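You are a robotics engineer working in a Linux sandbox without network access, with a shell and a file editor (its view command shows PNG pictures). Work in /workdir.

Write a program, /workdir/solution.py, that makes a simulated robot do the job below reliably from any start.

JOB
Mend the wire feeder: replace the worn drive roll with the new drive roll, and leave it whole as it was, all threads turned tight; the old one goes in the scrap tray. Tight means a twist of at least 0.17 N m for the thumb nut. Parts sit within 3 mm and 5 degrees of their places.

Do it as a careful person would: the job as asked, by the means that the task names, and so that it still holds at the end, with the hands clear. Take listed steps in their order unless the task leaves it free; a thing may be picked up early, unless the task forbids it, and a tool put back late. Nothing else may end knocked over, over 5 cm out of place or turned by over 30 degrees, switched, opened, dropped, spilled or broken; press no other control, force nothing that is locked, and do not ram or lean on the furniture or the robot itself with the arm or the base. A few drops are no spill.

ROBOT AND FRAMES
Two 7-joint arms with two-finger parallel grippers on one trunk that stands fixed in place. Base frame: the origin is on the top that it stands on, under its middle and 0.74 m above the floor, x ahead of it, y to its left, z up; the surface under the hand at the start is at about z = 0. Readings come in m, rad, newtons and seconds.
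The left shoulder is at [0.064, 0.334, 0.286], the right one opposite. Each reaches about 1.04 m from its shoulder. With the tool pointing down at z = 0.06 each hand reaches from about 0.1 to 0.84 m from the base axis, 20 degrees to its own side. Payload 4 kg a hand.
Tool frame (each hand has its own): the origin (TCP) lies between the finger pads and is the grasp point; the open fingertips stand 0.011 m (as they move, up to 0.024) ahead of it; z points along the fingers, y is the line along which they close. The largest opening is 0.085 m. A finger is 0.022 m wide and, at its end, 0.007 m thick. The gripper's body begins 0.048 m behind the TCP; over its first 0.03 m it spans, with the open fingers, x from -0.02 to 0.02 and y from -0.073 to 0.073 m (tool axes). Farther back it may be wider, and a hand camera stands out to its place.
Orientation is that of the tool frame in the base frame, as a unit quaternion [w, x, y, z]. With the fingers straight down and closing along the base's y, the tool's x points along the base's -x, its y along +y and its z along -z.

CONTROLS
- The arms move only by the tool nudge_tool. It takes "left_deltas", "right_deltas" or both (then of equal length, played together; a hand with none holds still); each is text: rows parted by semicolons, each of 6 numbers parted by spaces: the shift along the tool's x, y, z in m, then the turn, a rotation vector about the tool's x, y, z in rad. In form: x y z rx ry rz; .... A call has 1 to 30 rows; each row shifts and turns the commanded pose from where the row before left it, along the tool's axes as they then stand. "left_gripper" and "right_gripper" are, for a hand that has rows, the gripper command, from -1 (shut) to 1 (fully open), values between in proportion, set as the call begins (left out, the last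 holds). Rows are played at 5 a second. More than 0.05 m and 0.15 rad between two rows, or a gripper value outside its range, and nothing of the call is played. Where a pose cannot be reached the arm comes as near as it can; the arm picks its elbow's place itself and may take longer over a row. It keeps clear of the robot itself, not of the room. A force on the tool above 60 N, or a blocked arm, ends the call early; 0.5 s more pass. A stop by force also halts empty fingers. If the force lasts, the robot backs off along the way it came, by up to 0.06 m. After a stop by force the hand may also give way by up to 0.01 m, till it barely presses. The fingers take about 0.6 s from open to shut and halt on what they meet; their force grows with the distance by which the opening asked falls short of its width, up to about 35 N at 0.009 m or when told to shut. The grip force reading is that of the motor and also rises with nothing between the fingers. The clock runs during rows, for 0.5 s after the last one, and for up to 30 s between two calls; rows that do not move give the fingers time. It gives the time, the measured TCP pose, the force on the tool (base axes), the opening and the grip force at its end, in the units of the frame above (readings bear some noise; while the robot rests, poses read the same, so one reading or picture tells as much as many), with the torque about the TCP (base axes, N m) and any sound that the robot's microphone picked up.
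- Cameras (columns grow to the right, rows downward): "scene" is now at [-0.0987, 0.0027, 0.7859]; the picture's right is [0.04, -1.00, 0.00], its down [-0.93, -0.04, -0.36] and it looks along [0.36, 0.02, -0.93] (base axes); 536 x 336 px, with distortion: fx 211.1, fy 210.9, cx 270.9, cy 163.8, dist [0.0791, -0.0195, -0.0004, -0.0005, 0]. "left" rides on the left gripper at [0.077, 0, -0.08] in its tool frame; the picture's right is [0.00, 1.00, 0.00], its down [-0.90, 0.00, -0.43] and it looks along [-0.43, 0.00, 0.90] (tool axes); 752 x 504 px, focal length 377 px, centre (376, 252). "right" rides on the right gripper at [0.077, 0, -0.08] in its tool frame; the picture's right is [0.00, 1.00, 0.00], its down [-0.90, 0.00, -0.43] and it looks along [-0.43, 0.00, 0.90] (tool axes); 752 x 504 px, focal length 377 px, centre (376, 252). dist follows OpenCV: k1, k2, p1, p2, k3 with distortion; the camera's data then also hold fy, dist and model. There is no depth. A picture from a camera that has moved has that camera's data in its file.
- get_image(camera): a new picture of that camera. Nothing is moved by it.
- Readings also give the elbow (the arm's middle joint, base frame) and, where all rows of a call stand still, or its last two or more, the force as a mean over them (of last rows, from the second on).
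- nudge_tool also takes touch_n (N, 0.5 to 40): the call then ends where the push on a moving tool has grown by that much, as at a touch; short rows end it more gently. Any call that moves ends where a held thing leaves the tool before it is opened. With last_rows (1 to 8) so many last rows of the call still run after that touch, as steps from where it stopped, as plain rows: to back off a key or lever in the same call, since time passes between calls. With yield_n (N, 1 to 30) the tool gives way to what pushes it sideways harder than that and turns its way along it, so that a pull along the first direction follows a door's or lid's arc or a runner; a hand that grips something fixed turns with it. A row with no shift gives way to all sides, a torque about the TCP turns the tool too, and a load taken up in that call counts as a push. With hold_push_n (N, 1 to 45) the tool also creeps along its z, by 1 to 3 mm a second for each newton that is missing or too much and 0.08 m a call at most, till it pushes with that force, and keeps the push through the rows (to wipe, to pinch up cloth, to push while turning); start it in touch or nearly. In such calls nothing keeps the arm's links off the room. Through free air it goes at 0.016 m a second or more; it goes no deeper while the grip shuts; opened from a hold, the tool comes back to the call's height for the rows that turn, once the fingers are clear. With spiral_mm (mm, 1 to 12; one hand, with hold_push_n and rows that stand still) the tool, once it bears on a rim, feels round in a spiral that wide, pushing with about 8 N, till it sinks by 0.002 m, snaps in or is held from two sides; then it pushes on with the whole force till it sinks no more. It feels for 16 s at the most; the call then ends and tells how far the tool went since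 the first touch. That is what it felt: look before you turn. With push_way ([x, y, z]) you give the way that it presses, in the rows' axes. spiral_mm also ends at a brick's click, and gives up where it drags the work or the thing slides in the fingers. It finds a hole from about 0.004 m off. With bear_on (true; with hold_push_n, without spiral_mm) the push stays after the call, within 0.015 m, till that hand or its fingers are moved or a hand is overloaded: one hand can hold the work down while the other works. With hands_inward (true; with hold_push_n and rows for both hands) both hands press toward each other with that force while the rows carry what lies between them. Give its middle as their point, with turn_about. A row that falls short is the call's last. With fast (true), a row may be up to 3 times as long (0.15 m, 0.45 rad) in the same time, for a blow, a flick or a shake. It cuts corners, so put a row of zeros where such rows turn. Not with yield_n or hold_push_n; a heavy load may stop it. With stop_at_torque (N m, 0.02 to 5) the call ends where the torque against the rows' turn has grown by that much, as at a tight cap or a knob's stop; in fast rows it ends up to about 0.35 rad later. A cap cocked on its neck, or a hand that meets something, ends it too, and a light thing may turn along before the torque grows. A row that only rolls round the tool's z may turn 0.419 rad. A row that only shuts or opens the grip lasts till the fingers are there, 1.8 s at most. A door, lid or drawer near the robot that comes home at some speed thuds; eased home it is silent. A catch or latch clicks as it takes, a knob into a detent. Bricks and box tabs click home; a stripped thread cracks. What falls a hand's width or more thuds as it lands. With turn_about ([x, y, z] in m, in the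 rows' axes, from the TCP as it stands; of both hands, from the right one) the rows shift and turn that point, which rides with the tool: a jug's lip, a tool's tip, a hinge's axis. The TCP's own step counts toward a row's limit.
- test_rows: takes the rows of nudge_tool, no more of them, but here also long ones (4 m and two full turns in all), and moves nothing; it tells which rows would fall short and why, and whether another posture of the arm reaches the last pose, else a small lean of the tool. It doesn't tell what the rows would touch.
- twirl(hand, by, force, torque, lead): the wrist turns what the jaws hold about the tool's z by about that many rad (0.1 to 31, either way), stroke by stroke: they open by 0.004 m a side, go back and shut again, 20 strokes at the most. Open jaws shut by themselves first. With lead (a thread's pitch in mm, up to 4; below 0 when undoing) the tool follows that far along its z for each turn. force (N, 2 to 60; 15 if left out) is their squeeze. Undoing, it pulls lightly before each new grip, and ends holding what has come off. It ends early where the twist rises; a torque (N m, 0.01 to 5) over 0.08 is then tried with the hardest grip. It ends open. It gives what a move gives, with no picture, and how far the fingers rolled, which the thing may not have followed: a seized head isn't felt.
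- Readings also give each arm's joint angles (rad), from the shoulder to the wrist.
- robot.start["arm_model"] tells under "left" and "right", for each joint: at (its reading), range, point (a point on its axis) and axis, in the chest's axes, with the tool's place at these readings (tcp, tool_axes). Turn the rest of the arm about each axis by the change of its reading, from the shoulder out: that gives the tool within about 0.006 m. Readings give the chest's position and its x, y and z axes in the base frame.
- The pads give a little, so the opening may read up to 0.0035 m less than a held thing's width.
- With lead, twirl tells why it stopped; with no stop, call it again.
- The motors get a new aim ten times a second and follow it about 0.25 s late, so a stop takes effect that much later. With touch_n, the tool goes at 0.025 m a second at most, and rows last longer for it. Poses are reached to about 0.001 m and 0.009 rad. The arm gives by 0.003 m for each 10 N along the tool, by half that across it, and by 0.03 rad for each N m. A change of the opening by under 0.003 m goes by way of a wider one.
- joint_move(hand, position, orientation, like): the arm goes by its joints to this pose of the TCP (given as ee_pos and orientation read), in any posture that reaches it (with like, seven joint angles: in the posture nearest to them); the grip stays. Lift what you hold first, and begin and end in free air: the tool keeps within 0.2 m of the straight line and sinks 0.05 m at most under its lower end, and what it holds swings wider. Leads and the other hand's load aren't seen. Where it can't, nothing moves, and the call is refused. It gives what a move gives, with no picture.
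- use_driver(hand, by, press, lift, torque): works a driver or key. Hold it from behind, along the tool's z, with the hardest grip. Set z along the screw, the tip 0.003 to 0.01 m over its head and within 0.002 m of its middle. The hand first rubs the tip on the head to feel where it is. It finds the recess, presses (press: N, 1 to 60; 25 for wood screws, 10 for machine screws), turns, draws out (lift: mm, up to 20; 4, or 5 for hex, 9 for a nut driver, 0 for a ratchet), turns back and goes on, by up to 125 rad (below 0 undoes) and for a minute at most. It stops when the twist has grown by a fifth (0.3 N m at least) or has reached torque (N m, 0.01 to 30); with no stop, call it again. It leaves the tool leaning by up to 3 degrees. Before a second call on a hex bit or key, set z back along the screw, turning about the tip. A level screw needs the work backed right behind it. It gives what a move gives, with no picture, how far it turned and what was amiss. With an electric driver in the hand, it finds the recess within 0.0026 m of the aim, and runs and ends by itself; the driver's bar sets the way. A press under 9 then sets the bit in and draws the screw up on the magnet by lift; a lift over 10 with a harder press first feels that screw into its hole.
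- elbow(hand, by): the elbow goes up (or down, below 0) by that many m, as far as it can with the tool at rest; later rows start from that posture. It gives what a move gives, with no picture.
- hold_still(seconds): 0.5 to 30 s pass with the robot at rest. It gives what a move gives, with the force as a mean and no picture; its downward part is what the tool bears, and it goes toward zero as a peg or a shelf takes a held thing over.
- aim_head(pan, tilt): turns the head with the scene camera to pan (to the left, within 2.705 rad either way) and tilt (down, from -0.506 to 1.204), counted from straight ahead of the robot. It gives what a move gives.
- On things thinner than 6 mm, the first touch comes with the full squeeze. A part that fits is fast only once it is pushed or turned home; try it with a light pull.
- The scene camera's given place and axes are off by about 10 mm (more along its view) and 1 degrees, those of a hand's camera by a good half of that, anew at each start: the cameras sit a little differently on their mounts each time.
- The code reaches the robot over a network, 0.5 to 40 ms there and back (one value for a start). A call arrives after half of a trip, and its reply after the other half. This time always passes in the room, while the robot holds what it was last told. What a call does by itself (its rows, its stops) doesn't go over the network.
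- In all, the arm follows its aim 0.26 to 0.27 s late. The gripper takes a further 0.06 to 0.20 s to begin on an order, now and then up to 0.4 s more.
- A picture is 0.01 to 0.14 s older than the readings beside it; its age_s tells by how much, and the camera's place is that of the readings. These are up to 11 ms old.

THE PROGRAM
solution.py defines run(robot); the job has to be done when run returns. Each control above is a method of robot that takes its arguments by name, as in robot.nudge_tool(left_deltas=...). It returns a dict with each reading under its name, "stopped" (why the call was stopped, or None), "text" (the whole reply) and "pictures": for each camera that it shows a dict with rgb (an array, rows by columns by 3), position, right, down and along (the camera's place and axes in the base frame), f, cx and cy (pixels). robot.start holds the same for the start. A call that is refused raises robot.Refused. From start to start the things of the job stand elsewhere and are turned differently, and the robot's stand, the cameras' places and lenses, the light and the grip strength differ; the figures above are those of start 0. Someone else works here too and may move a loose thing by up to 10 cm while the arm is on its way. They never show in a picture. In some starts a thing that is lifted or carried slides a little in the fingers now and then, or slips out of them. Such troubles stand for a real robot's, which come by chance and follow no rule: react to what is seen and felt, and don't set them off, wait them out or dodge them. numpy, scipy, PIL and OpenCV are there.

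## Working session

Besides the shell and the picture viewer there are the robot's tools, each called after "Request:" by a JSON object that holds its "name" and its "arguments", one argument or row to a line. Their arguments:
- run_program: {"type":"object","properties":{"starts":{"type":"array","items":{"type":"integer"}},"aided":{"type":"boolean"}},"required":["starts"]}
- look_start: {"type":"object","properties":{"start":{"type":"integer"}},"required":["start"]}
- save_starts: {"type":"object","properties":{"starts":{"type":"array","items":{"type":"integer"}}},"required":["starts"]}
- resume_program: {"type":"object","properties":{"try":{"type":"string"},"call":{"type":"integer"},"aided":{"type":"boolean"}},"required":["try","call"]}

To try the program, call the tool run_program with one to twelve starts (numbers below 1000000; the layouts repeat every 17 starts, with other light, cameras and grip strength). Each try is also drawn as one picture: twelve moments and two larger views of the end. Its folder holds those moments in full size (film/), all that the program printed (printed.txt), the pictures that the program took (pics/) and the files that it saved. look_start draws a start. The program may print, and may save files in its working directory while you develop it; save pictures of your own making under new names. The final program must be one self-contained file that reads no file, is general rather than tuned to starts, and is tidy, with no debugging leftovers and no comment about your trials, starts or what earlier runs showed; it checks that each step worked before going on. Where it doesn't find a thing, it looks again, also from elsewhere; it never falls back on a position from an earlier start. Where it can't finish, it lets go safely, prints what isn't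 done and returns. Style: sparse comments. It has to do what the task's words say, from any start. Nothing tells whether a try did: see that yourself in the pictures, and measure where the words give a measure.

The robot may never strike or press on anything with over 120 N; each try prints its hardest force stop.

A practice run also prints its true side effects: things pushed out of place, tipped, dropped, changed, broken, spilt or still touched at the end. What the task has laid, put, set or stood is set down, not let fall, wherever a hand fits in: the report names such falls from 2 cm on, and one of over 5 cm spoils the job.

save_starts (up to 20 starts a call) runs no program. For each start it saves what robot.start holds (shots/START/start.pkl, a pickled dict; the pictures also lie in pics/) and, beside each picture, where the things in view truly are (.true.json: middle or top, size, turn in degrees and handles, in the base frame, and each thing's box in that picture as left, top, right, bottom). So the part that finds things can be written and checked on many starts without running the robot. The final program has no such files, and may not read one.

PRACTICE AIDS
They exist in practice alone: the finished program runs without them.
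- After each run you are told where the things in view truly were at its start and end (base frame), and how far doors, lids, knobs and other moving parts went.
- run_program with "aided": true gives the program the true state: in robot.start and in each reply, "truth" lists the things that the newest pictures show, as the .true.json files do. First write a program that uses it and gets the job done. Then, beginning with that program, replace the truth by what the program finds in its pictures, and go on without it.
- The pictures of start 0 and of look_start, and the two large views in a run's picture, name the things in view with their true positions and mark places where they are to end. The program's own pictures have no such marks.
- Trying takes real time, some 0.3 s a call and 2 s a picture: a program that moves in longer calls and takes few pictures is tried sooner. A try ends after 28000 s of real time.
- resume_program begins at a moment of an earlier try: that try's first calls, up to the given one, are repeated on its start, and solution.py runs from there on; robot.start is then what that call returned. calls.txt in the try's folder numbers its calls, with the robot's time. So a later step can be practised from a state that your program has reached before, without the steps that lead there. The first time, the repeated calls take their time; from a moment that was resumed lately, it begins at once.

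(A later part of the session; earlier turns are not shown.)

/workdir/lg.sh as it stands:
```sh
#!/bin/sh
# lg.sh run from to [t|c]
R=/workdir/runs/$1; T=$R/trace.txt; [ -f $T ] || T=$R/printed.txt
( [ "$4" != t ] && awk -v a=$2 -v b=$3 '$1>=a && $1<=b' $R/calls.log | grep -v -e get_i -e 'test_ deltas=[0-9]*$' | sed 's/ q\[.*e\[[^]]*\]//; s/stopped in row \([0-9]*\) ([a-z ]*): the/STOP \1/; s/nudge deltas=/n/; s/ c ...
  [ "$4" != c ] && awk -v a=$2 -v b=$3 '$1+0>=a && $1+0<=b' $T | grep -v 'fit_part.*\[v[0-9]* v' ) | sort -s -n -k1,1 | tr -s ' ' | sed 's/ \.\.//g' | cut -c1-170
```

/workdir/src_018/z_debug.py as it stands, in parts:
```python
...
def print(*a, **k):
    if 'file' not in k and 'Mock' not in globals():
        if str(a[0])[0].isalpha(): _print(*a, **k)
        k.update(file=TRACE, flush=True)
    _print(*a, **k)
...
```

```bash
cd /workdir && cat dev.py pk.py && python3 pk.py 2 0.8 018_start1 12 15
```

```text
import pickle,json,time,sys,glob,os
exec(''.join(open(f).read() for f in sorted(glob.glob('/workdir/src/[a-y]_*.py'))))
np.set_printoptions(suppress=True,precision=2,linewidth=200)
from PIL import Image
def overlay(v,pts,sc=2,col=(0,255,0),im=None):
    if im is None: im=cv2.resize(np.clip(v.rgb,0,255).astype(np.uint8),None,fx=sc,fy=sc,interpolation=cv2.INTER_CUBIC)
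    for p in (v.project(pts)+.5)*sc-.5:
        if abs(p).max()<5000: cv2.circle(im,(int(p[0]*16),int(p[1]*16)),10,col,-1,cv2.LINE_AA,4)
    return im
def wire(v,solids,sc=2,others=[]):
    p=np.vstack([s.edges(1.5*MM)[0] for s in solids]); return overlay(v,p[v.sees(p,solids+others)],sc)
def tool_of(s):
    h=s['hand'];q=s['state'][h+'_orientation']
    return frame(s['state'][h+'_ee_pos'],Rotation.from_quat(np.roll(q,-1)).as_matrix())
def view_of(s,mount=None):
    return View(s,mount,placed(finger_solids(s['state'][s['hand']+'_gripper_width']),tool_of(s)))
from pk import picfile
def run_state(run,n):
    f=[f for f in sorted(glob.glob(f'runs/{run}/state_*.pkl')) if int(f[-8:-4])<=n] or sorted(glob.glob(f'runs/{run}/state_*.pkl'))[:1]
    return pickle.load(open(f[-1],'rb'))
def run_view(run,n):
    import re
    st=run_state(run,n);a=st['arms'][0];f=picfile('runs/'+run,n);d=json.load(open(f[:-4]+'.json'));d['rgb']=np.array(Image.open(f).convert('RGB'))
    w=[float(m.group(1)) for l in open(f'runs/{run}/calls.log') if int(l.split()[0])<n for m in [re.search(r' w(-?[\d.]+) ',l)] if m][-1]/1e3
    tool=camera_pose(d)@inverse(a['camera']);v=View(d,a['mount'],placed(finger_solids(w),tool));v.tool=tool;return v
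def run_bench(run,n):
    st=run_state(run,n);arms=[]
    for d in st['arms']:
        a=Arm.__new__(Arm);vars(a).update(d);arms.append(a)
    b=Bench(arms);b.feeder,b.tray,b.leaflet,b.wall,b.bare=(st[k] for k in('feeder','tray','leaflet','wall','bare'))
    for p,(pose,lost) in zip(b.parts,st['parts']): p.pose,p.lost=pose,lost
    return b
def masks_im(v):
    im=np.clip(v.rgb*.5,0,255).astype(np.uint8)
    for k,c in dict(glare=(255,255,255),rust=(120,60,160),orange=(255,128,0),brass=(255,255,0),red=(255,0,0),blue=(0,80,255)).items(): im[v.masks[k]]=c
    return im
class Fake:
    class Refused(Exception): pass
    def test_rows(s,**k): return {'text':'every row is in reach'}
def run_mender(run,n):
    M=Mender.__new__(Mender);M.bench=run_bench(run,n);M.held=M.hold=None;M.hints=[];M.robot=Fake()
    for a in M.bench.arms: a.robot=M.robot;a.raise_elbow=lambda:None;a.go=lambda *x,**k:None
    return M
import sys,glob,re,os
from PIL import Image,ImageDraw
def picfile(run,n):
    ids=[int(l.split()[0]) for l in open(run+'/calls.log') if ' get_i ' in l]
    fs=sorted(f for f in glob.glob(run+'/pics/*.png') if not os.path.basename(f).startswith('000'))
    assert len(fs)==len(ids),(len(fs),len(ids))
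    return fs[ids.index(n)]
if __name__=='__main__':
    cols,sc=int(sys.argv[1]),float(sys.argv[2]);ims=[]
    for a in sys.argv[3:]:
        if not a.isdigit(): run='runs/'+a;continue
        im=Image.open(picfile(run,int(a))).convert('RGB').resize((int(752*sc),int(504*sc)));ImageDraw.Draw(im).text((4,4),run[5:]+' '+a,fill=(0,255,0));ims.append(im)
    w,h=ims[0].size;M=Image.new('RGB',(w*cols,h*-(-len(ims)//cols)))
    for i,im in enumerate(ims): M.paste(im,(i%cols*w,i//cols*h))
    M.save('pics/m.png')
```

View /workdir/pics/m.png

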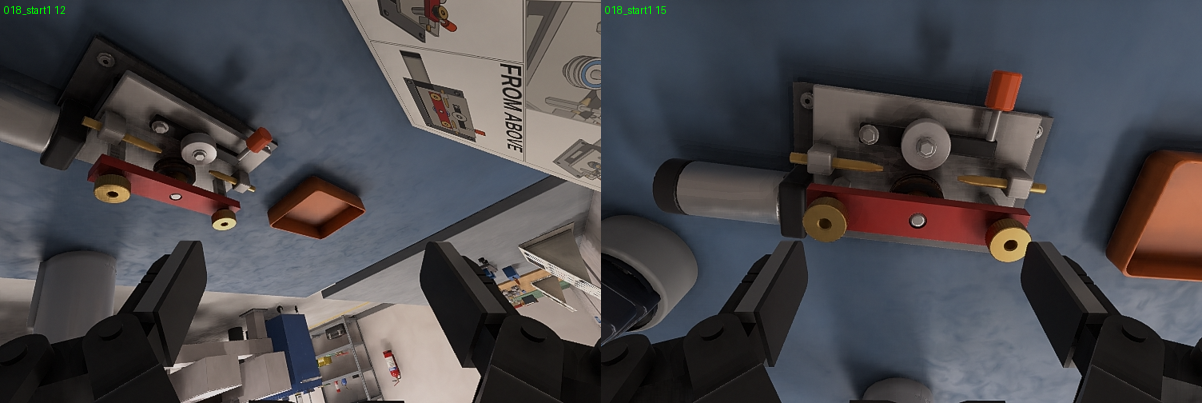

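```bash
cd /workdir && awk '$1>=300 && $1<=335' runs/018_start32/calls.log | grep -v -e get_i -e test_ | sed 's/F\[.*q\[/q[/' | cut -c1-170; python3 - <<'E'
import glob,re,numpy as np
for f in sorted(glob.glob('runs/01[68]_start*/calls.log')):
    q=np.array([[float(x) for x in m.group(1).split()] for l in open(f) if int(l.split()[0])>12 for m in [re.search(r' q\[([^]]*)\]',l)] if m])
    print(f[5:-10], 'max|q3| %.1f max|q5| %.1f min q6 %.1f max|q7| %.1f'%(abs(q[:,2]).max(),abs(q[:,4]).max(),q[:,5].min(),abs(q[:,6]).max()))
E
```

```text
300 594.2 nudge deltas=11 p[261.7 -90.8 141.8] q[ 0.9 0.6 -0.4 1.7 0.3 0.9 1. ] e[0.21 0.16 0.64]
301 595.4 nudge deltas=2 gripper=-0.353 p[261.9 -91.1 141.8] q[ 0.9 0.6 -0.4 1.7 0.3 0.9 1. ] e[0.21 0.16 0.64]
302 596.5 nudge deltas=2 gripper=-1 p[261.8 -91.1 141.7] q[ 0.9 0.6 -0.4 1.7 0.3 0.9 1. ] e[0.21 0.16 0.64]
304 599.8 nudge deltas=8 gripper=1 p[ 250.3 -109.8 247.8] q[ 0.9 0.5 -0.4 1.5 0.2 1.2 0.8] e[0.18 0.18 0.66]
307 602.5 nudge deltas=9 gripper=1 p[272.7 -41.3 142.5] q[ 0.8 0.5 -0.3 1.8 0.2 0.9 0.9] e[0.2 0.19 0.65]
310 608.4 nudge deltas=24 gripper=1 p[262. -53.1 141.1] q[ 1.3 0.5 0.4 1.8 -0.2 0.9 -1.4] e[0.11 0.13 0.65]
313 618.9 nudge deltas=14 gripper=-0.162 p[294.9 -45.4 118.9] q[ 0.7 0.7 -0.1 1.5 -0.3 1.2 -0. ] e[0.27 0.15 0.6 ]
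315 620.5 nudge deltas=4 p[284.8 -45.1 92.9] q[ 0.7 0.8 -0.1 1.6 -0.3 1.1 0. ] e[0.28 0.14 0.59]
316 622.2 nudge deltas=6 touch_n=4 p[273. -45.6 73.5] q[ 0.8 0.8 -0.1 1.6 -0.3 1. 0. ] e[0.28 0.13 0.59]
318 623.9 nudge deltas=2 gripper=-1 p[273.7 -45.5 74. ] q[ 0.8 0.8 -0.1 1.6 -0.3 1. 0. ] e[0.28 0.13 0.59]
319 626.3 nudge deltas=9 touch_n=5 p[273.8 -45.6 100.5] q[ 0.8 0.7 -0.1 1.6 -0.3 1.1 -0. ] e[0.27 0.14 0.6 ]
322 634.2 nudge deltas=21 p[ 251.9 -242.4 44.6] q[ 1.8 1. 0.4 2. -0.7 -0.6 -0.1] e[-0.01 -0.01 0.52]
323 636.6 nudge deltas=10 touch_n=3 p[ 254.3 -244. 22.8] q[ 1.8 1. 0.3 2. -0.7 -0.7 -0.2] e[ 0. -0.02 0.5 ] stopped in row 10 (left hand): the force on the tool changed b
324 637.8 nudge deltas=2 gripper=-0.2 p[ 254.3 -244. 22.8] q[ 1.8 1. 0.3 2. -0.7 -0.7 -0.2] e[ 0. -0.03 0.51]
325 639.5 nudge deltas=6 p[ 224.3 -213.9 51.6] q[ 1.8 0.9 0.2 2.1 -0.8 -0.7 -0.1] e[-0.01 0. 0.54]
328 644.9 nudge deltas=13 gripper=-0.162 p[ 268.1 -259.5 75.4] q[ 1. 1.1 -0.6 1.1 -2.5 -1.2 2.1] e[0.27 0.03 0.5 ]
330 646.6 nudge deltas=4 p[ 267.8 -259.5 47.8] q[ 1. 1.1 -0.6 1.1 -2.5 -1.1 2.1] e[0.27 0.03 0.49]
331 648.4 nudge deltas=6 touch_n=4 p[ 269.2 -260.1 24.2] q[ 1. 1.1 -0.6 1.1 -2.5 -1.1 2.1] e[0.28 0.02 0.47]
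333 650.1 nudge deltas=2 gripper=-1 p[ 269.1 -260.3 24.4] q[ 1. 1.1 -0.6 1.1 -2.5 -1.1 2.1] e[0.28 0.02 0.47]
334 652.4 nudge deltas=9 touch_n=5 p[ 268.6 -260.7 50.8] q[ 1. 1.1 -0.6 1.1 -2.5 -1.1 2.1] e[0.28 0.03 0.49]
016_start20 max|q3| 0.8 max|q5| 0.6 min q6 0.4 max|q7| 1.9
016_start24 max|q3| 0.8 max|q5| 0.7 min q6 0.3 max|q7| 2.0
016_start37 max|q3| 2.9 max|q5| 1.2 min q6 0.5 max|q7| 2.9
016_start40 max|q3| 1.0 max|q5| 0.7 min q6 0.4 max|q7| 2.0
016_start41 max|q3| 0.9 max|q5| 0.7 min q6 0.5 max|q7| 1.9
016_start45 max|q3| 1.1 max|q5| 0.7 min q6 0.4 max|q7| 2.1
016_start46 max|q3| 0.9 max|q5| 0.7 min q6 0.3 max|q7| 1.8
016_start47 max|q3| 0.9 max|q5| 0.7 min q6 0.2 max|q7| 2.0
016_start48 max|q3| 0.8 max|q5| 0.7 min q6 0.3 max|q7| 2.4
016_start49 max|q3| 0.7 max|q5| 0.7 min q6 0.3 max|q7| 1.9
016_start50 max|q3| 0.7 max|q5| 0.6 min q6 0.4 max|q7| 1.9
016_start51 max|q3| 0.7 max|q5| 1.0 min q6 0.2 max|q7| 1.9
018_start1 max|q3| 1.1 max|q5| 0.8 min q6 0.4 max|q7| 2.8
018_start10 max|q3| 0.8 max|q5| 0.9 min q6 0.3 max|q7| 2.0
018_start12 max|q3| 1.1 max|q5| 0.8 min q6 0.3 max|q7| 2.1
018_start14 max|q3| 0.7 max|q5| 0.8 min q6 0.2 max|q7| 1.9
018_start16 max|q3| 0.8 max|q5| 0.7 min q6 0.4 max|q7| 1.9
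018_start2 max|q3| 1.2 max|q5| 0.9 min q6 0.0 max|q7| 2.9
018_start32 max|q3| 2.1 max|q5| 3.1 min q6 -2.1 max|q7| 3.1
018_start37 max|q3| 3.0 max|q5| 1.2 min q6 0.5 max|q7| 2.9
018_start4 max|q3| 1.1 max|q5| 1.3 min q6 -1.1 max|q7| 2.8
018_start5 max|q3| 0.9 max|q5| 3.0 min q6 -1.3 max|q7| 2.6
018_start6 max|q3| 1.3 max|q5| 1.0 min q6 0.4 max|q7| 2.1
018_start9 max|q3| 1.2 max|q5| 1.4 min q6 0.2 max|q7| 2.9
```

View /workdir/runs/019_start55/film.png

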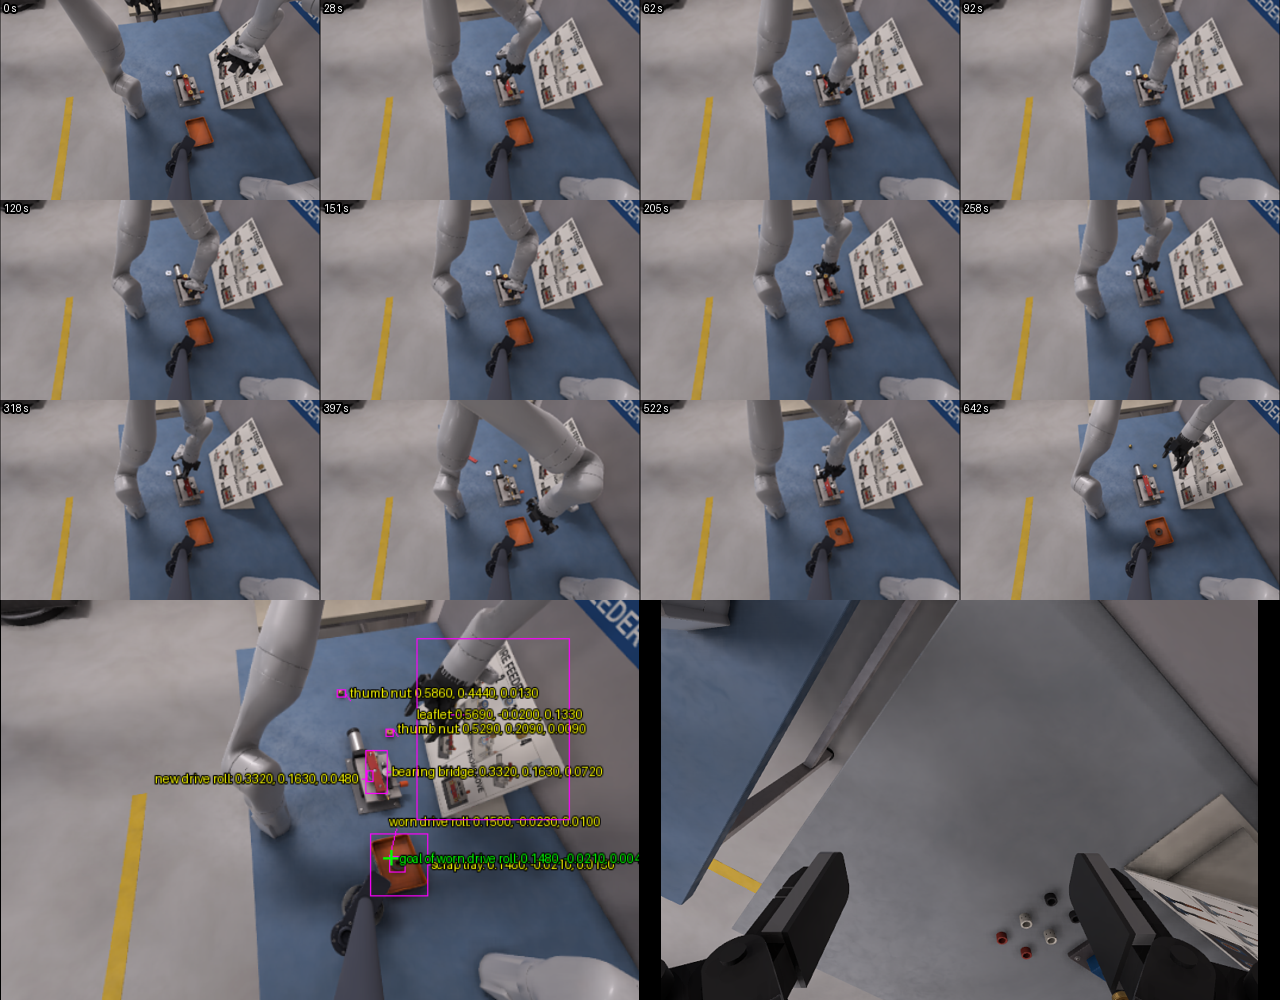

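```bash
cd /workdir && grep -n "DROP\|FOUND\|^==\|Stopped\|!!" runs/018_start4/trace.txt | cut -c1-150 | tail -32; echo; grep "DROP\|FOUND\|^==\|Stopped\|!!\|hover_over\|check_hold" runs/018_start5/trace.txt | cut -c1-150 | tail -42
```

```text
62:== 152 set_aside bridge cpu 14
71:165 386 DROP bridge at <-362.7 55.9 90.7 y90.5 t0.0>
72:167 388 park  !! Slipped('dropped on purpose')
91:176 400 FOUND bridge at <-364.3 56.5 3.4 y89.1 t3.3>
92:== 176 set_aside collar cpu 22
101:187 422 park  !! Slipped('a part slipped out of the fingers')
136:204 458 FOUND collar at <-184.7 117.6 9.2 y142.7 t48.3>
137:== 204 scrap worn roll cpu 40
150:== 225 fit new roll cpu 45
161:236 516 insert new roll !! Slipped('a part slipped out of the fingers')
173:242 521 FOUND new roll at <-151.2 -79.5 6.0 y135.0 t0.0>
202:== 276 fit collar cpu 55
231:296 610 FOUND collar at <-192.3 122.8 12.7 y133.1 t26.2>
272:327 660 FOUND collar at <-250.8 127.9 14.2 y141.3 t39.5>
303:350 699 FOUND collar at <-248.3 129.1 15.3 y-162.1 t89.7>
334:374 739 FOUND collar at <-249.2 129.6 12.9 y134.4 t13.7>
365:396 778 FOUND collar at <-252.9 130.4 14.2 y-176.5 t82.7>
396:418 816 FOUND collar at <-249.1 132.0 10.0 y135.0 t0.0>
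427:440 849 FOUND collar at <-246.1 131.2 15.0 y-165.3 t89.8>
458:463 891 FOUND collar at <-247.1 131.5 12.7 y134.6 t10.1>
489:484 928 FOUND collar at <-246.4 130.6 13.4 y158.3 t83.8>
521:513 976 FOUND collar at <-253.8 127.2 8.9 y133.6 t22.4>
544:533 1006 FOUND collar at <-261.6 132.3 8.8 y142.9 t41.3>
567:551 1032 FOUND collar at <-262.7 132.3 8.2 y134.4 t21.9>
590:570 1060 FOUND collar at <-263.5 131.1 8.6 y141.0 t38.3>
613:589 1088 FOUND collar at <-265.4 130.4 8.1 y127.7 t39.5>
636:608 1121 FOUND collar at <-265.9 129.0 9.4 y133.6 t37.3>
659:628 1150 FOUND collar at <-266.2 128.2 8.7 y142.4 t42.9>
682:647 1182 FOUND collar at <-267.6 128.4 9.0 y132.1 t37.0>
705:668 1215 FOUND collar at <-267.0 128.9 8.8 y133.8 t40.7>
711:679 1233 take collar !! Stuck('the collar could not be gripped')
712:Stopped: the collar could not be gripped. Not done: fit the collar; fit the bridge; fit the second thumb nut; fit the first thumb nut.

264 537   hover_over bridge [] -> [<0.0 0.0 20.1 y180.0 t180.0> 0.026 0.04] 
270 544 take bridge !! Slipped('a part slipped out of the fingers')
279 554 FOUND bridge at <-92.8 -161.2 5.0 y167.9 t0.0>
281 562   hover_over bridge [] -> [<0.0 0.0 20.1 y180.0 t180.0> 0.026 0.04] 
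288 569   check_hold  -> True <-0.2 -0.4 21.3 y180.0 t179.8>
291 573   check_hold  -> True <-0.1 -0.3 21.6 y180.0 t179.8>
== 296 fit second thumb nut cpu 52
298 584   hover_over second thumb nut [] -> [<0.0 0.0 15.3 y-60.0 t180.0> 0.0247 0.0387] 
305 592   check_hold  -> True <0.2 -0.4 15.0 y-59.9 t179.4>
307 593 DROP second thumb nut at <25.2 -125.3 80.3 y44.9 t0.2>
309 596 insert second thumb nut !! Slipped('dropped on purpose')
318 605 FOUND second thumb nut at <56.8 -89.9 5.5 y8.6 t178.8>
318 605   hover_over second thumb nut [] -> None 
334 643 FOUND second thumb nut at <45.5 -97.4 5.5 y-136.9 t177.7>
334 643   hover_over second thumb nut [] -> None 
349 675 FOUND second thumb nut at <11.9 -117.0 12.6 y148.7 t108.6>
351 687   hover_over second thumb nut [] -> [<0.0 0.0 19.3 y133.2 t110.0> 0.0247 0.0387] 
358 694   check_hold  -> False <-0.6 -0.1 21.3 y125.0 t104.6>
360 701 park  !! Slipped('a part slipped out of the fingers')
369 713 FOUND second thumb nut at <45.2 -170.1 12.5 y42.9 t39.0>
371 725   hover_over second thumb nut [] -> [<0.0 0.0 19.3 y-100.0 t180.0> 0.0247 0.0387] 
378 732   check_hold  -> True <0.9 -1.0 18.3 y-99.9 t179.6>
382 741   check_hold  -> False <2.1 0.4 18.5 y-98.5 t147.7>
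391 760   hover_over second thumb nut [] -> [<0.0 0.0 15.3 y-130.0 t180.0> 0.0247 0.0387] 
397 768 take second thumb nut !! Slipped('the second thumb nut slipped out of the fingers')
411 783 FOUND second thumb nut at <-14.5 -130.4 5.0 y45.0 t0.0>
413 794   hover_over second thumb nut [] -> [<0.0 0.0 22.8 y-140.0 t180.0> 0.0247 0.0387] 
420 801   check_hold  -> False <0.2 -0.3 23.7 y-139.8 t179.1>
429 814   hover_over second thumb nut [] -> [<0.0 0.0 15.3 y-130.0 t180.0> 0.0247 0.0387] 
447 833 FOUND second thumb nut at <-24.2 -134.9 5.6 y-149.0 t179.1>
447 833   hover_over second thumb nut [<148.5 -172.6 76.2 y-130.0 t179.8>] -> None 
466 863 FOUND second thumb nut at <-42.2 -139.6 5.4 y-136.1 t179.4>
466 863   hover_over second thumb nut [<148.5 -172.6 76.2 y-130.0 t179.8>] -> None 
490 903 FOUND second thumb nut at <-60.2 -140.5 4.4 y34.9 t53.3>
492 917   hover_over second thumb nut [<148.5 -172.6 76.2 y-130.0 t179.8>] -> [<0.0 0.0 22.8 y-152.8 t135.0> 0.0247 0.0387] 
499 924   check_hold  -> False <0.6 0.1 21.7 y-156.1 t144.0>
508 939   hover_over second thumb nut [] -> [<0.0 0.0 15.3 y-140.0 t180.0> 0.0247 0.0387] 
523 955 FOUND second thumb nut at <-24.8 -140.5 5.2 y45.0 t0.0>
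525 964   hover_over second thumb nut [<146.6 -173.6 76.2 y-139.8 t179.9>] -> [<0.0 0.0 19.3 y-110.0 t180.0> 0.0247 0.0387] 
532 972   check_hold  -> True <1.0 -0.7 18.1 y-110.1 t176.2>
537 974 insert second thumb nut !! Stuck('the hand cannot bring the second thumb nut to its place')
Stopped: the hand cannot bring the second thumb nut to its place. Not done: fit the second thumb nut; fit the first thumb nut.
```

```bash
cd /workdir && ./lg.sh 018_start4 187 204 t | cut -c1-140; ./lg.sh 018_start4 276 330 t | cut -c1-150; grep get_i runs/018_start4/calls.log | awk '$1>186 && $1<330 {printf "%s ", $1}'
```

```text
187 422 park !! Slipped('a part slipped out of the fingers')
187 422 find collar
190 425 look_at (494 235 10) 0.26 [] collar -> v190 
190 425 clues collar v190 -> [(551 211 11) (515 215 11)] 
190 425 examine collar (551 211 11)
193 428 look_at (551 211 11) 0.182 [] collar -> v193 
193 428 clues collar v193 -> [(551 209 11) (513 215 10)] 
193 428 fit_part brass22 [v193] <549.7 208.0 6.0 y0.0 t0.0> -> [<545.5 208.4 6.0 y0.0 t0.0> 0.653] 
193 428 fit_part brass22 [v193] <549.7 208.0 6.0 y30.0 t0.0> -> [<545.5 208.4 6.0 y30.0 t0.0> 0.653] 
196 433 look_at (551 209 11) 0.182 [v193] collar -> v196 
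196 433 clues collar v196 -> [(551 212 12) (514 211 11)] 
200 445 look_at (551 210 14) 0.182 [v193 v196] collar -> v200 
200 445 clues collar v200 -> [(513 215 11) (549 217 10)] 
204 458 look_at (551 212 8) 0.182 [v193 v196 v200] collar -> v204 
204 458 clues collar v204 -> [(550 210 11) (513 211 11)] 
204 458 examine collar (551 211 11) -> True 
204 458 FOUND collar at <-184.7 117.6 9.2 y142.7 t48.3>
204 458 find_tray 
276 570 fit_part blue40 [v276] <332.6 163.5 48.0 y-135.0 t0.0> -> [<332.6 163.4 47.0 y-135.0 t0.0> 0.924] 
276 570 check_seat new roll -> True 
276 570 take collar
276 570 hover_over collar [] -> None 
276 570 drag_out collar
284 592 find collar
287 595 look_at (662 242 9) 0.26 [] collar -> v287 
287 595 clues collar v287 -> [(557 214 10)] 
287 595 examine collar (557 214 10)
290 598 look_at (557 214 10) 0.182 [] collar -> v290 
290 598 clues collar v290 -> [(554 214 10) (510 214 9)] 
290 598 fit_part brass22 [v290] <552.5 215.1 6.0 y0.0 t0.0> -> [<551.2 212.4 6.0 y0.0 t0.0> 0.643] 
290 598 fit_part brass22 [v290] <552.5 215.1 6.0 y30.0 t0.0> -> [<551.2 212.4 6.0 y30.0 t0.0> 0.643] 
293 602 look_at (554 214 10) 0.182 [v290] collar -> v293 
293 602 clues collar v293 -> [(556 213 11) (516 217 11)] 
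296 610 look_at (556 214 13) 0.182 [v290 v293] collar -> v296 
296 610 clues collar v296 -> [(558 214 11) (514 211 11)] 
296 610 examine collar (557 214 10) -> True 
296 610 FOUND collar at <-192.3 122.8 12.7 y133.1 t26.2>
298 623 hover_over collar [] -> [<0.0 0.0 22.8 y-10.0 t180.0> 0.0216 0.0356] 
299 623 fit_part brass22 [v299] <555.4 212.6 12.7 y-1.9 t26.2> -> [<556.5 212.8 12.7 y-1.9 t26.2> 0.562] 
299 623 stayed collar 0.42 0.006 -> True 
303 627 fit_part brass22 [v303] <556.5 212.8 12.7 y-1.9 t26.2> -> [<556.0 212.7 12.7 y-1.9 t26.2> 0.604] 
303 627 stayed collar 0.357 0.004 -> True 
306 632 fit_part brass22 [v306] <555.1 212.2 38.6 y-1.8 t26.1> -> [<555.0 211.7 37.5 y-2.9 t26.7> 0.587] 
306 632 fit_part brass22 [v306] <555.1 212.2 38.6 y-1.8 t26.1> -> [<555.9 212.0 38.3 y-3.0 t26.7> 0.591] 
306 632 check_hold -> False <0.6 -0.1 26.2 y-10.4 t177.1>
306 632 take collar -> False 
306 632 park 
312 640 fit_part brass22 [v312] <598.8 249.9 6.0 y0.0 t0.0> -> [<597.2 251.1 6.0 y0.0 t0.0> 0.625] 
312 640 take collar
314 642 hover_over collar [] -> [<0.0 0.0 19.2 y-20.0 t180.0> 0.0216 0.0356] 
315 642 fit_part brass22 [v315] <597.2 251.1 6.0 y0.0 t0.0> -> [<596.1 251.2 6.0 y0.0 t0.0> 0.673] 
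315 642 stayed collar 0.72 0.006 -> False 
315 642 find collar
318 645 look_at (597 251 6) 0.26 [] collar -> v318 
318 645 clues collar v318 -> [(598 251 11) (510 214 8)] 
318 645 examine collar (598 251 11)
321 648 look_at (598 251 11) 0.182 [] collar -> v321 
321 648 clues collar v321 -> [(597 251 10)] 
321 648 fit_part brass22 [v321] <595.5 252.0 6.0 y0.0 t0.0> -> [<596.9 251.1 6.0 y0.0 t0.0> 0.612] 
321 648 fit_part brass22 [v321] <595.5 252.0 6.0 y30.0 t0.0> -> [<596.9 251.1 6.0 y30.0 t0.0> 0.612] 
324 652 look_at (597 251 10) 0.182 [v321] collar -> v324 
324 652 clues collar v324 -> [(600 249 11) (517 219 10)] 
327 660 look_at (600 251 15) 0.182 [v321 v324] collar -> v327 
327 660 clues collar v327 -> [(601 251 11) (514 212 11)] 
327 660 examine collar (598 251 11) -> True 
327 660 FOUND collar at <-250.8 127.9 14.2 y141.3 t39.5>
329 668 hover_over collar [<597.3 251.0 75.1 y-20.0 t179.9>] -> [<0.0 0.0 19.2 y-50.0 t180.0> 0.0216 0.0356] 
330 668 fit_part brass22 [v330] <600.3 250.4 14.2 y6.3 t39.5> -> [<601.0 251.5 14.2 y6.3 t39.5> 0.535] 
330 668 stayed collar 0.42 0.006 -> True 
190 193 196 200 204 207 211 218 221 225 228 231 234 239 242 245 249 252 258 261 264 267 270 276 287 290 293 296 299 303 306 312 315 318 321 324 327 
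```

```bash
cd /workdir && cat mock.py; nproc; python3 - <<'E'
import pickle,glob,numpy as np
np.set_printoptions(precision=1,suppress=True)
q=np.array([pickle.load(open(f,'rb'))[s+'_joint angles'] for f in glob.glob('shots/*/start.pkl') for s in('left','right')])
print(len(q),q.min(0),q.max(0)); print(q[(abs(q[:,2])>1.1)|(abs(q[:,4])>1)])
E
```

```text
from dev import *
import traceback
COL={'brass':(190,160,80),'red':(150,40,45),'orange':(170,85,35),'blue':(35,80,175),'rust':(92,70,60),None:(140,143,152)}
SH={'thumb nut':NUT,'bearing bridge':BRIDGE,'spacer collar':COLLAR,'new drive roll':NEW_ROLL,'worn drive roll':WORN_ROLL}
class P:
    def __init__(s,sh,pose,ang=0): s.sh,s.pose,s.ang=sh,pose,ang
class Mock:
    class Refused(Exception): pass
    def __init__(s,n,slip=0,seed=0,move=False):
        s.start=pickle.load(open(f'shots/{n}/start.pkl','rb'));s.rng=np.random.default_rng(seed+n*100);s.slip=slip;s.move=move
        T={t['name']:t for c in('left','right','scene') for t in json.load(open(f'shots/{n}/pics/000_{c}.true.json'))['things']}
        f=lambda k,z=0:flat(*T[k]['centre'][:2],np.radians(T[k]['yaw']),z)
        s.F=F=f('bearing bridge');s.T=f('scrap tray');s.L=f('leaflet')@frame((0,-.0965,0))
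        s.parts=[P(NUT,F@frame((x,0,.0876)),12*np.pi) for x in(.055,-.055)]+[P(BRIDGE,raised(F,.0715)),P(COLLAR,raised(F,.06)),P(WORN_ROLL,raised(F,.048)),P(NEW_ROLL,f('new drive roll',.006))]
        s.A={h:Arm(s,h) for h in('left','right')};s.cmd={h:a.pose for h,a in s.A.items()};s.w={h:.085 for h in s.A}
        s.mount=nudged(np.r_[s.rng.normal(0,.003,3),s.rng.normal(0,.006,3)]);s.held=None;s.t=0;s.calls=s.pics=0;s.fz=s.mz=0;s.minroom=1;s.notes=[]
    def solids(s): return [TABLE]+MAST+placed(FEEDER,s.F)+placed(TRAY,s.T)+placed(LEAFLET[:1],s.L)+placed(WALL,s.F@frame(Y*.46))+[a.solids()[0] for a in s.A.values()]
    def psol(s,but): return [x for p in s.parts if p is not but for x in placed(p.sh.solids,p.pose)]
    def rep(s,stopped=None):
        s.calls+=1;r={'stopped':stopped,'clock':s.t,'text':''}
        for h,a in s.A.items():
            c=s.cmd[h];r.update({h+'_ee_pos':c[:3,3].round(4),h+'_orientation':np.roll(Rotation.from_matrix(c[:3,:3]).as_quat(),1).round(3),h+'_gripper_width':s.w[h],h+'_elbow':a.bones(c)[0],h+'_joint angles':[0]*6+[-a.roll_sense*a.posture(c)[5]],h+'_mean force':[0,0,s.fz],h+'_wrist_force':[0,0,s.fz],h+'_moment':[0,0,s.mz],h+'_grip_force':0})
        return r
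    def hold_still(s,seconds): s.t+=seconds;return s.rep()
    def aim_head(s,pan,tilt): return s.rep()
    def elbow(s,hand,by): return s.rep()
    def test_rows(s,**k): s.calls+=1;return {'text':'every row is in reach'}
    def floor(s,p,pose):
        l=apply(inverse(s.F),pose[:3,3])
        if tilt_of(pose)<.1 and norm([abs(l[0])-.055*(p.sh is NUT),l[1]])<.002: return {NUT:.0936,BRIDGE:.0715,COLLAR:.06}.get(p.sh,.048)
    def drop(s,p,rand=False):
        z=s.floor(p,p.pose)
        if z is not None:
            l=apply(inverse(s.F),p.pose[:3,3]);p.pose=s.F@frame((.055*np.sign(l[0])*(p.sh is NUT),0,z-min(p.ang,12*np.pi)/2/np.pi*1e-3));return
        if rand:
            while 1:
                q=flat(*(p.pose[:2,3]+s.rng.normal(0,.05,2)),s.rng.uniform(0,7))@frame(axes=turn(X*s.rng.choice([0,np.pi/2,np.pi])))
                q[2,3]-=apply(q,p.sh.points)[:,2].min()
                if clearance(apply(q,p.sh.points),s.solids()[1:]+s.psol(p))>.006: break
            p.pose=q;return
        t=tilt_of(p.pose);a=p.pose[:3,2];lim=(.6,2.3) if p.sh is NUT else (1.1,2.04)
        new=Z if t<lim[0] else -Z if t>lim[1] else unit(a*(1,1,0))
        p.pose=frame(p.pose[:3,3],turn(swing(a,new))@p.pose[:3,:3])
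        p.pose[2,3]+=.004*(np.abs(apply(inverse(s.T),p.pose[:3,3])[:2])<(.07,.055)).all()-apply(p.pose,p.sh.points)[:,2].min()
    def nudge_tool(s,touch_n=None,stop_at_torque=None,**k):
        h='left' if 'left_deltas' in k else 'right';rows=np.array([r.split() for r in k[h+'_deltas'].split(';')],float)
        assert len(rows)<=30
        for r in rows: assert norm(r[:3])<=.05 and (norm(r[3:])<=.15 or norm(r[:3])<.001 and norm(r[3:5])<.01 and abs(r[5])<.419),r
        s.t+=.5;s.fz=0
        if h+'_gripper' in k:
            w=(k[h+'_gripper']+1)*.0425;s.t+=.4
            if s.held and w>s.w[h]: s.drop(s.held);s.held=None;s.mz=0
            if w<.002 and not s.held:
                for p in s.parts:
                    q=apply(inverse(s.cmd[h])@p.pose,p.sh.points);q=q[(abs(q[:,0])<.011)&(abs(q[:,2]-.005)<.019)&(abs(q[:,1])<s.w[h]/2)]
                    if len(q): s.held=p;s.hold=frame(-Y*(q[:,1].max()+q[:,1].min())/2)@inverse(s.cmd[h])@p.pose;w=np.ptp(q[:,1]);break
            s.w[h]=w
        p=s.held;sol=s.solids()+s.psol(p);hp=hand_points(s.w[h])
        for r in rows:
            n=int(norm(r[:3])/(.0005 if touch_n else .01))+1;s.t+=.2
            for c in between(s.cmd[h],s.cmd[h]@nudged(r),norm(r[:3])/n+1e-9):
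                room=clearance(apply(c,hp),sol,.02)
                if not touch_n and norm(r[:3])>.017: s.minroom=min(s.minroom,room)
                if p:
                    z=s.floor(p,c@s.hold)
                    if p.sh is NUT and z and (c@s.hold)[2,3]<z+.003 or p.ang>0:
                        p.ang=max(0,p.ang+turn_vector(s.cmd[h][:3,:3].T@c[:3,:3])[2]*(abs(r[5])>.03));s.mz=.75*max(p.ang-12*np.pi,0)
                    if p.ang>0:
                        if r[2]<-.001: s.fz=-5;room=-1 if touch_n else room
                    else: room=min(room,(c@s.hold)[2,3]-z+.002*(not touch_n) if z else clearance(apply(c@s.hold,p.sh.points),sol,.02)) if c[2,3]<=s.cmd[h][2,3] else room
                if room<0 and touch_n: return s.rep('touch')
                if room<-.0012: s.notes.append('HIT %.1f at %.0f'%(room*1e3,s.t))
                s.cmd[h]=c
                if p and not p.ang: p.pose=c@s.hold
                if stop_at_torque and s.mz>stop_at_torque: return s.rep('torque')
            if p and not p.ang and norm(r[:3])>.0025 and s.rng.random()<s.slip:
                s.held=None;s.w[h]=0;s.drop(p,True);s.notes.append('slip %s tilt %.1f'%(p.sh.colour+str(int(p.sh.width*1e3)),tilt_of(p.pose)));return s.rep('the held thing left the tool')
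        if s.move:
            things=[(i,q,q.pose,q.sh.points) for i,q in enumerate(s.parts) if q is not s.held and q.pose[2,3]<.02 and i!=4]+[('tray',None,s.T,np.vstack([x.surface(.01) for x in TRAY]))]
            for name,part,pose,pts in things:
                d=apart(s.cmd[h],pose);was=s.__dict__.setdefault('dist',{}).get(name,0);s.dist[name]=d
                if was>.09>d and s.rng.random()<s.move and 'moved%s'%name not in s.notes:
                    sol=[x for x in s.solids()[1:]+s.psol(part) if part or x.colour!='orange']
                    for _ in range(200):
                        q=frame(turn(Z*s.rng.uniform(0,7))[0]*s.rng.uniform(.03,.1))@pose
                        if clearance(apply(q,pts),sol)>.01: pose[:]=q;s.notes.append('moved%s'%name);break
        return s.rep()
    def get_image(s,camera):
        s.pics+=1
        if camera=='scene': return {'pictures':s.start['pictures']}
        c=s.cmd[camera]@s.A[camera].camera;d=dict(s.start['pictures'][camera],position=c[:3,3],right=c[:3,0],down=c[:3,1],along=c[:3,2])
        t=c@s.mount;H,W=d['rgb'].shape[:2];f=d['f'];eye=t[:3,3]
        px=grid(np.arange(H),np.arange(W))[:,::-1];rays=(unit(np.c_[(px+.5-(d['cx'],d['cy']))/f,np.ones(len(px))])@t[:3,:3].T).reshape(H,W,3)
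        zb=np.full((H,W),np.inf);im=np.zeros((H,W,3))+120
        items=[(x,None) for x in s.solids()]+[(x,'f') for x in placed(finger_solids(s.w[camera])[:4],s.cmd[camera])]+[(x,p) for p in s.parts for x in placed(p.sh.solids,p.pose)]
        for i,(x,p) in enumerate(items):
            q=apply(inverse(t)@x.pose,grid(*[(-1,1)]*3)*x.half)
            if (q[:,2]<0).all(): continue
            if (q[:,2]>.01).all():
                q=q[:,:2]/q[:,2:]*f+(d['cx'],d['cy']);lo=q.min(0).astype(int).clip(0);hi=(q.max(0).astype(int)+2).clip(0);sl=np.s_[lo[1]:hi[1],lo[0]:hi[0]]
            else: sl=np.s_[:,:]
            dd=x.hit(eye,rays[sl]);m=dd<zb[sl]
            if not m.any(): continue
            zb[sl][m]=dd[m]
            if x is TABLE: im[sl][m]=(70,95,128);continue
            w=eye+rays[sl][m]*dd[m][:,None];top=abs(x.local(w)[:,2])>x.half[2]-1e-5
            col=np.array((30,30,33) if p=='f' else COL[x.colour])*(np.where(top,1,.7)*(1 if x.colour else .6+.13*(i%5)))[:,None]
            if isinstance(p,P):
                l=apply(inverse(p.pose),w);col[~p.sh.coloured(l)]=(150,152,162) if p.sh is NEW_ROLL else (70,72,78)
                if p.sh is NEW_ROLL: col[~top]*=.7
                for hx,r in p.sh.holes: col[np.hypot(l[:,0]-hx,l[:,1])<r]*=.3
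            im[sl][m]=col
        d['rgb']=np.clip(cv2.GaussianBlur(im,(0,0),.7),0,255).astype(np.uint8);s.last=d['rgb']
        return {'pictures':{camera:d}}
    def verdict(s):
        l=[apply(inverse(s.F),p.pose[:3,3]) for p in s.parts]
        return all(p.ang>12*np.pi+.3 for p in s.parts[:2]) and all(norm(l[i]-(0,0,z))<1e-3 for i,z in((2,.0715),(3,.06),(5,.048))) and (np.abs(apply(inverse(s.T),s.parts[4].pose[:3,3]))<(.05,.035,.011)).all()
if __name__=='__main__':
    kw=eval('dict(%s)'%sys.argv[1])
    import dev
    if kw.pop('v',0): dev.Mock=1;exec(open('src/z_debug.py').read(),vars(dev));run=dev.run
    for n in sys.argv[2:]:
        m=Mock(int(n),**kw);t=time.time()
        try: run(m)
        except Exception: traceback.print_exc()
        print(n,'OK' if m.verdict() else 'FAIL','sim %.0f cpu %.0f calls %d pics %d room %.0f'%(m.t,time.time()-t,m.calls,m.pics,m.minroom*1e3),m.notes[:8],flush=True)
2
74 [-0.9 -0.5 -1.6  0.5 -0.5  1.3 -2.8] [2.1 0.9 1.4 1.7 0.7 1.8 2.5]
[[ 0.6  0.3  1.1  1.7 -0.3  1.3 -2.5]
 [ 0.5  0.3  1.1  1.5 -0.3  1.5 -2.5]
 [ 0.5  0.4  1.1  1.7 -0.3  1.3 -2.5]
 [ 0.6  0.3  1.2  1.6 -0.2  1.5 -2.5]
 [ 0.9  0.5  1.4  1.6 -0.5  1.4 -2.5]
 [ 0.4  0.4  1.1  1.4 -0.4  1.5 -2.5]
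 [ 0.6  0.5  1.1  1.6 -0.4  1.3 -2.6]
 [-0.9  0.7 -1.6  1.7  0.7  1.5  2.4]
 [ 2.1 -0.5  1.2  1.7  0.5  1.7  2.3]]
```

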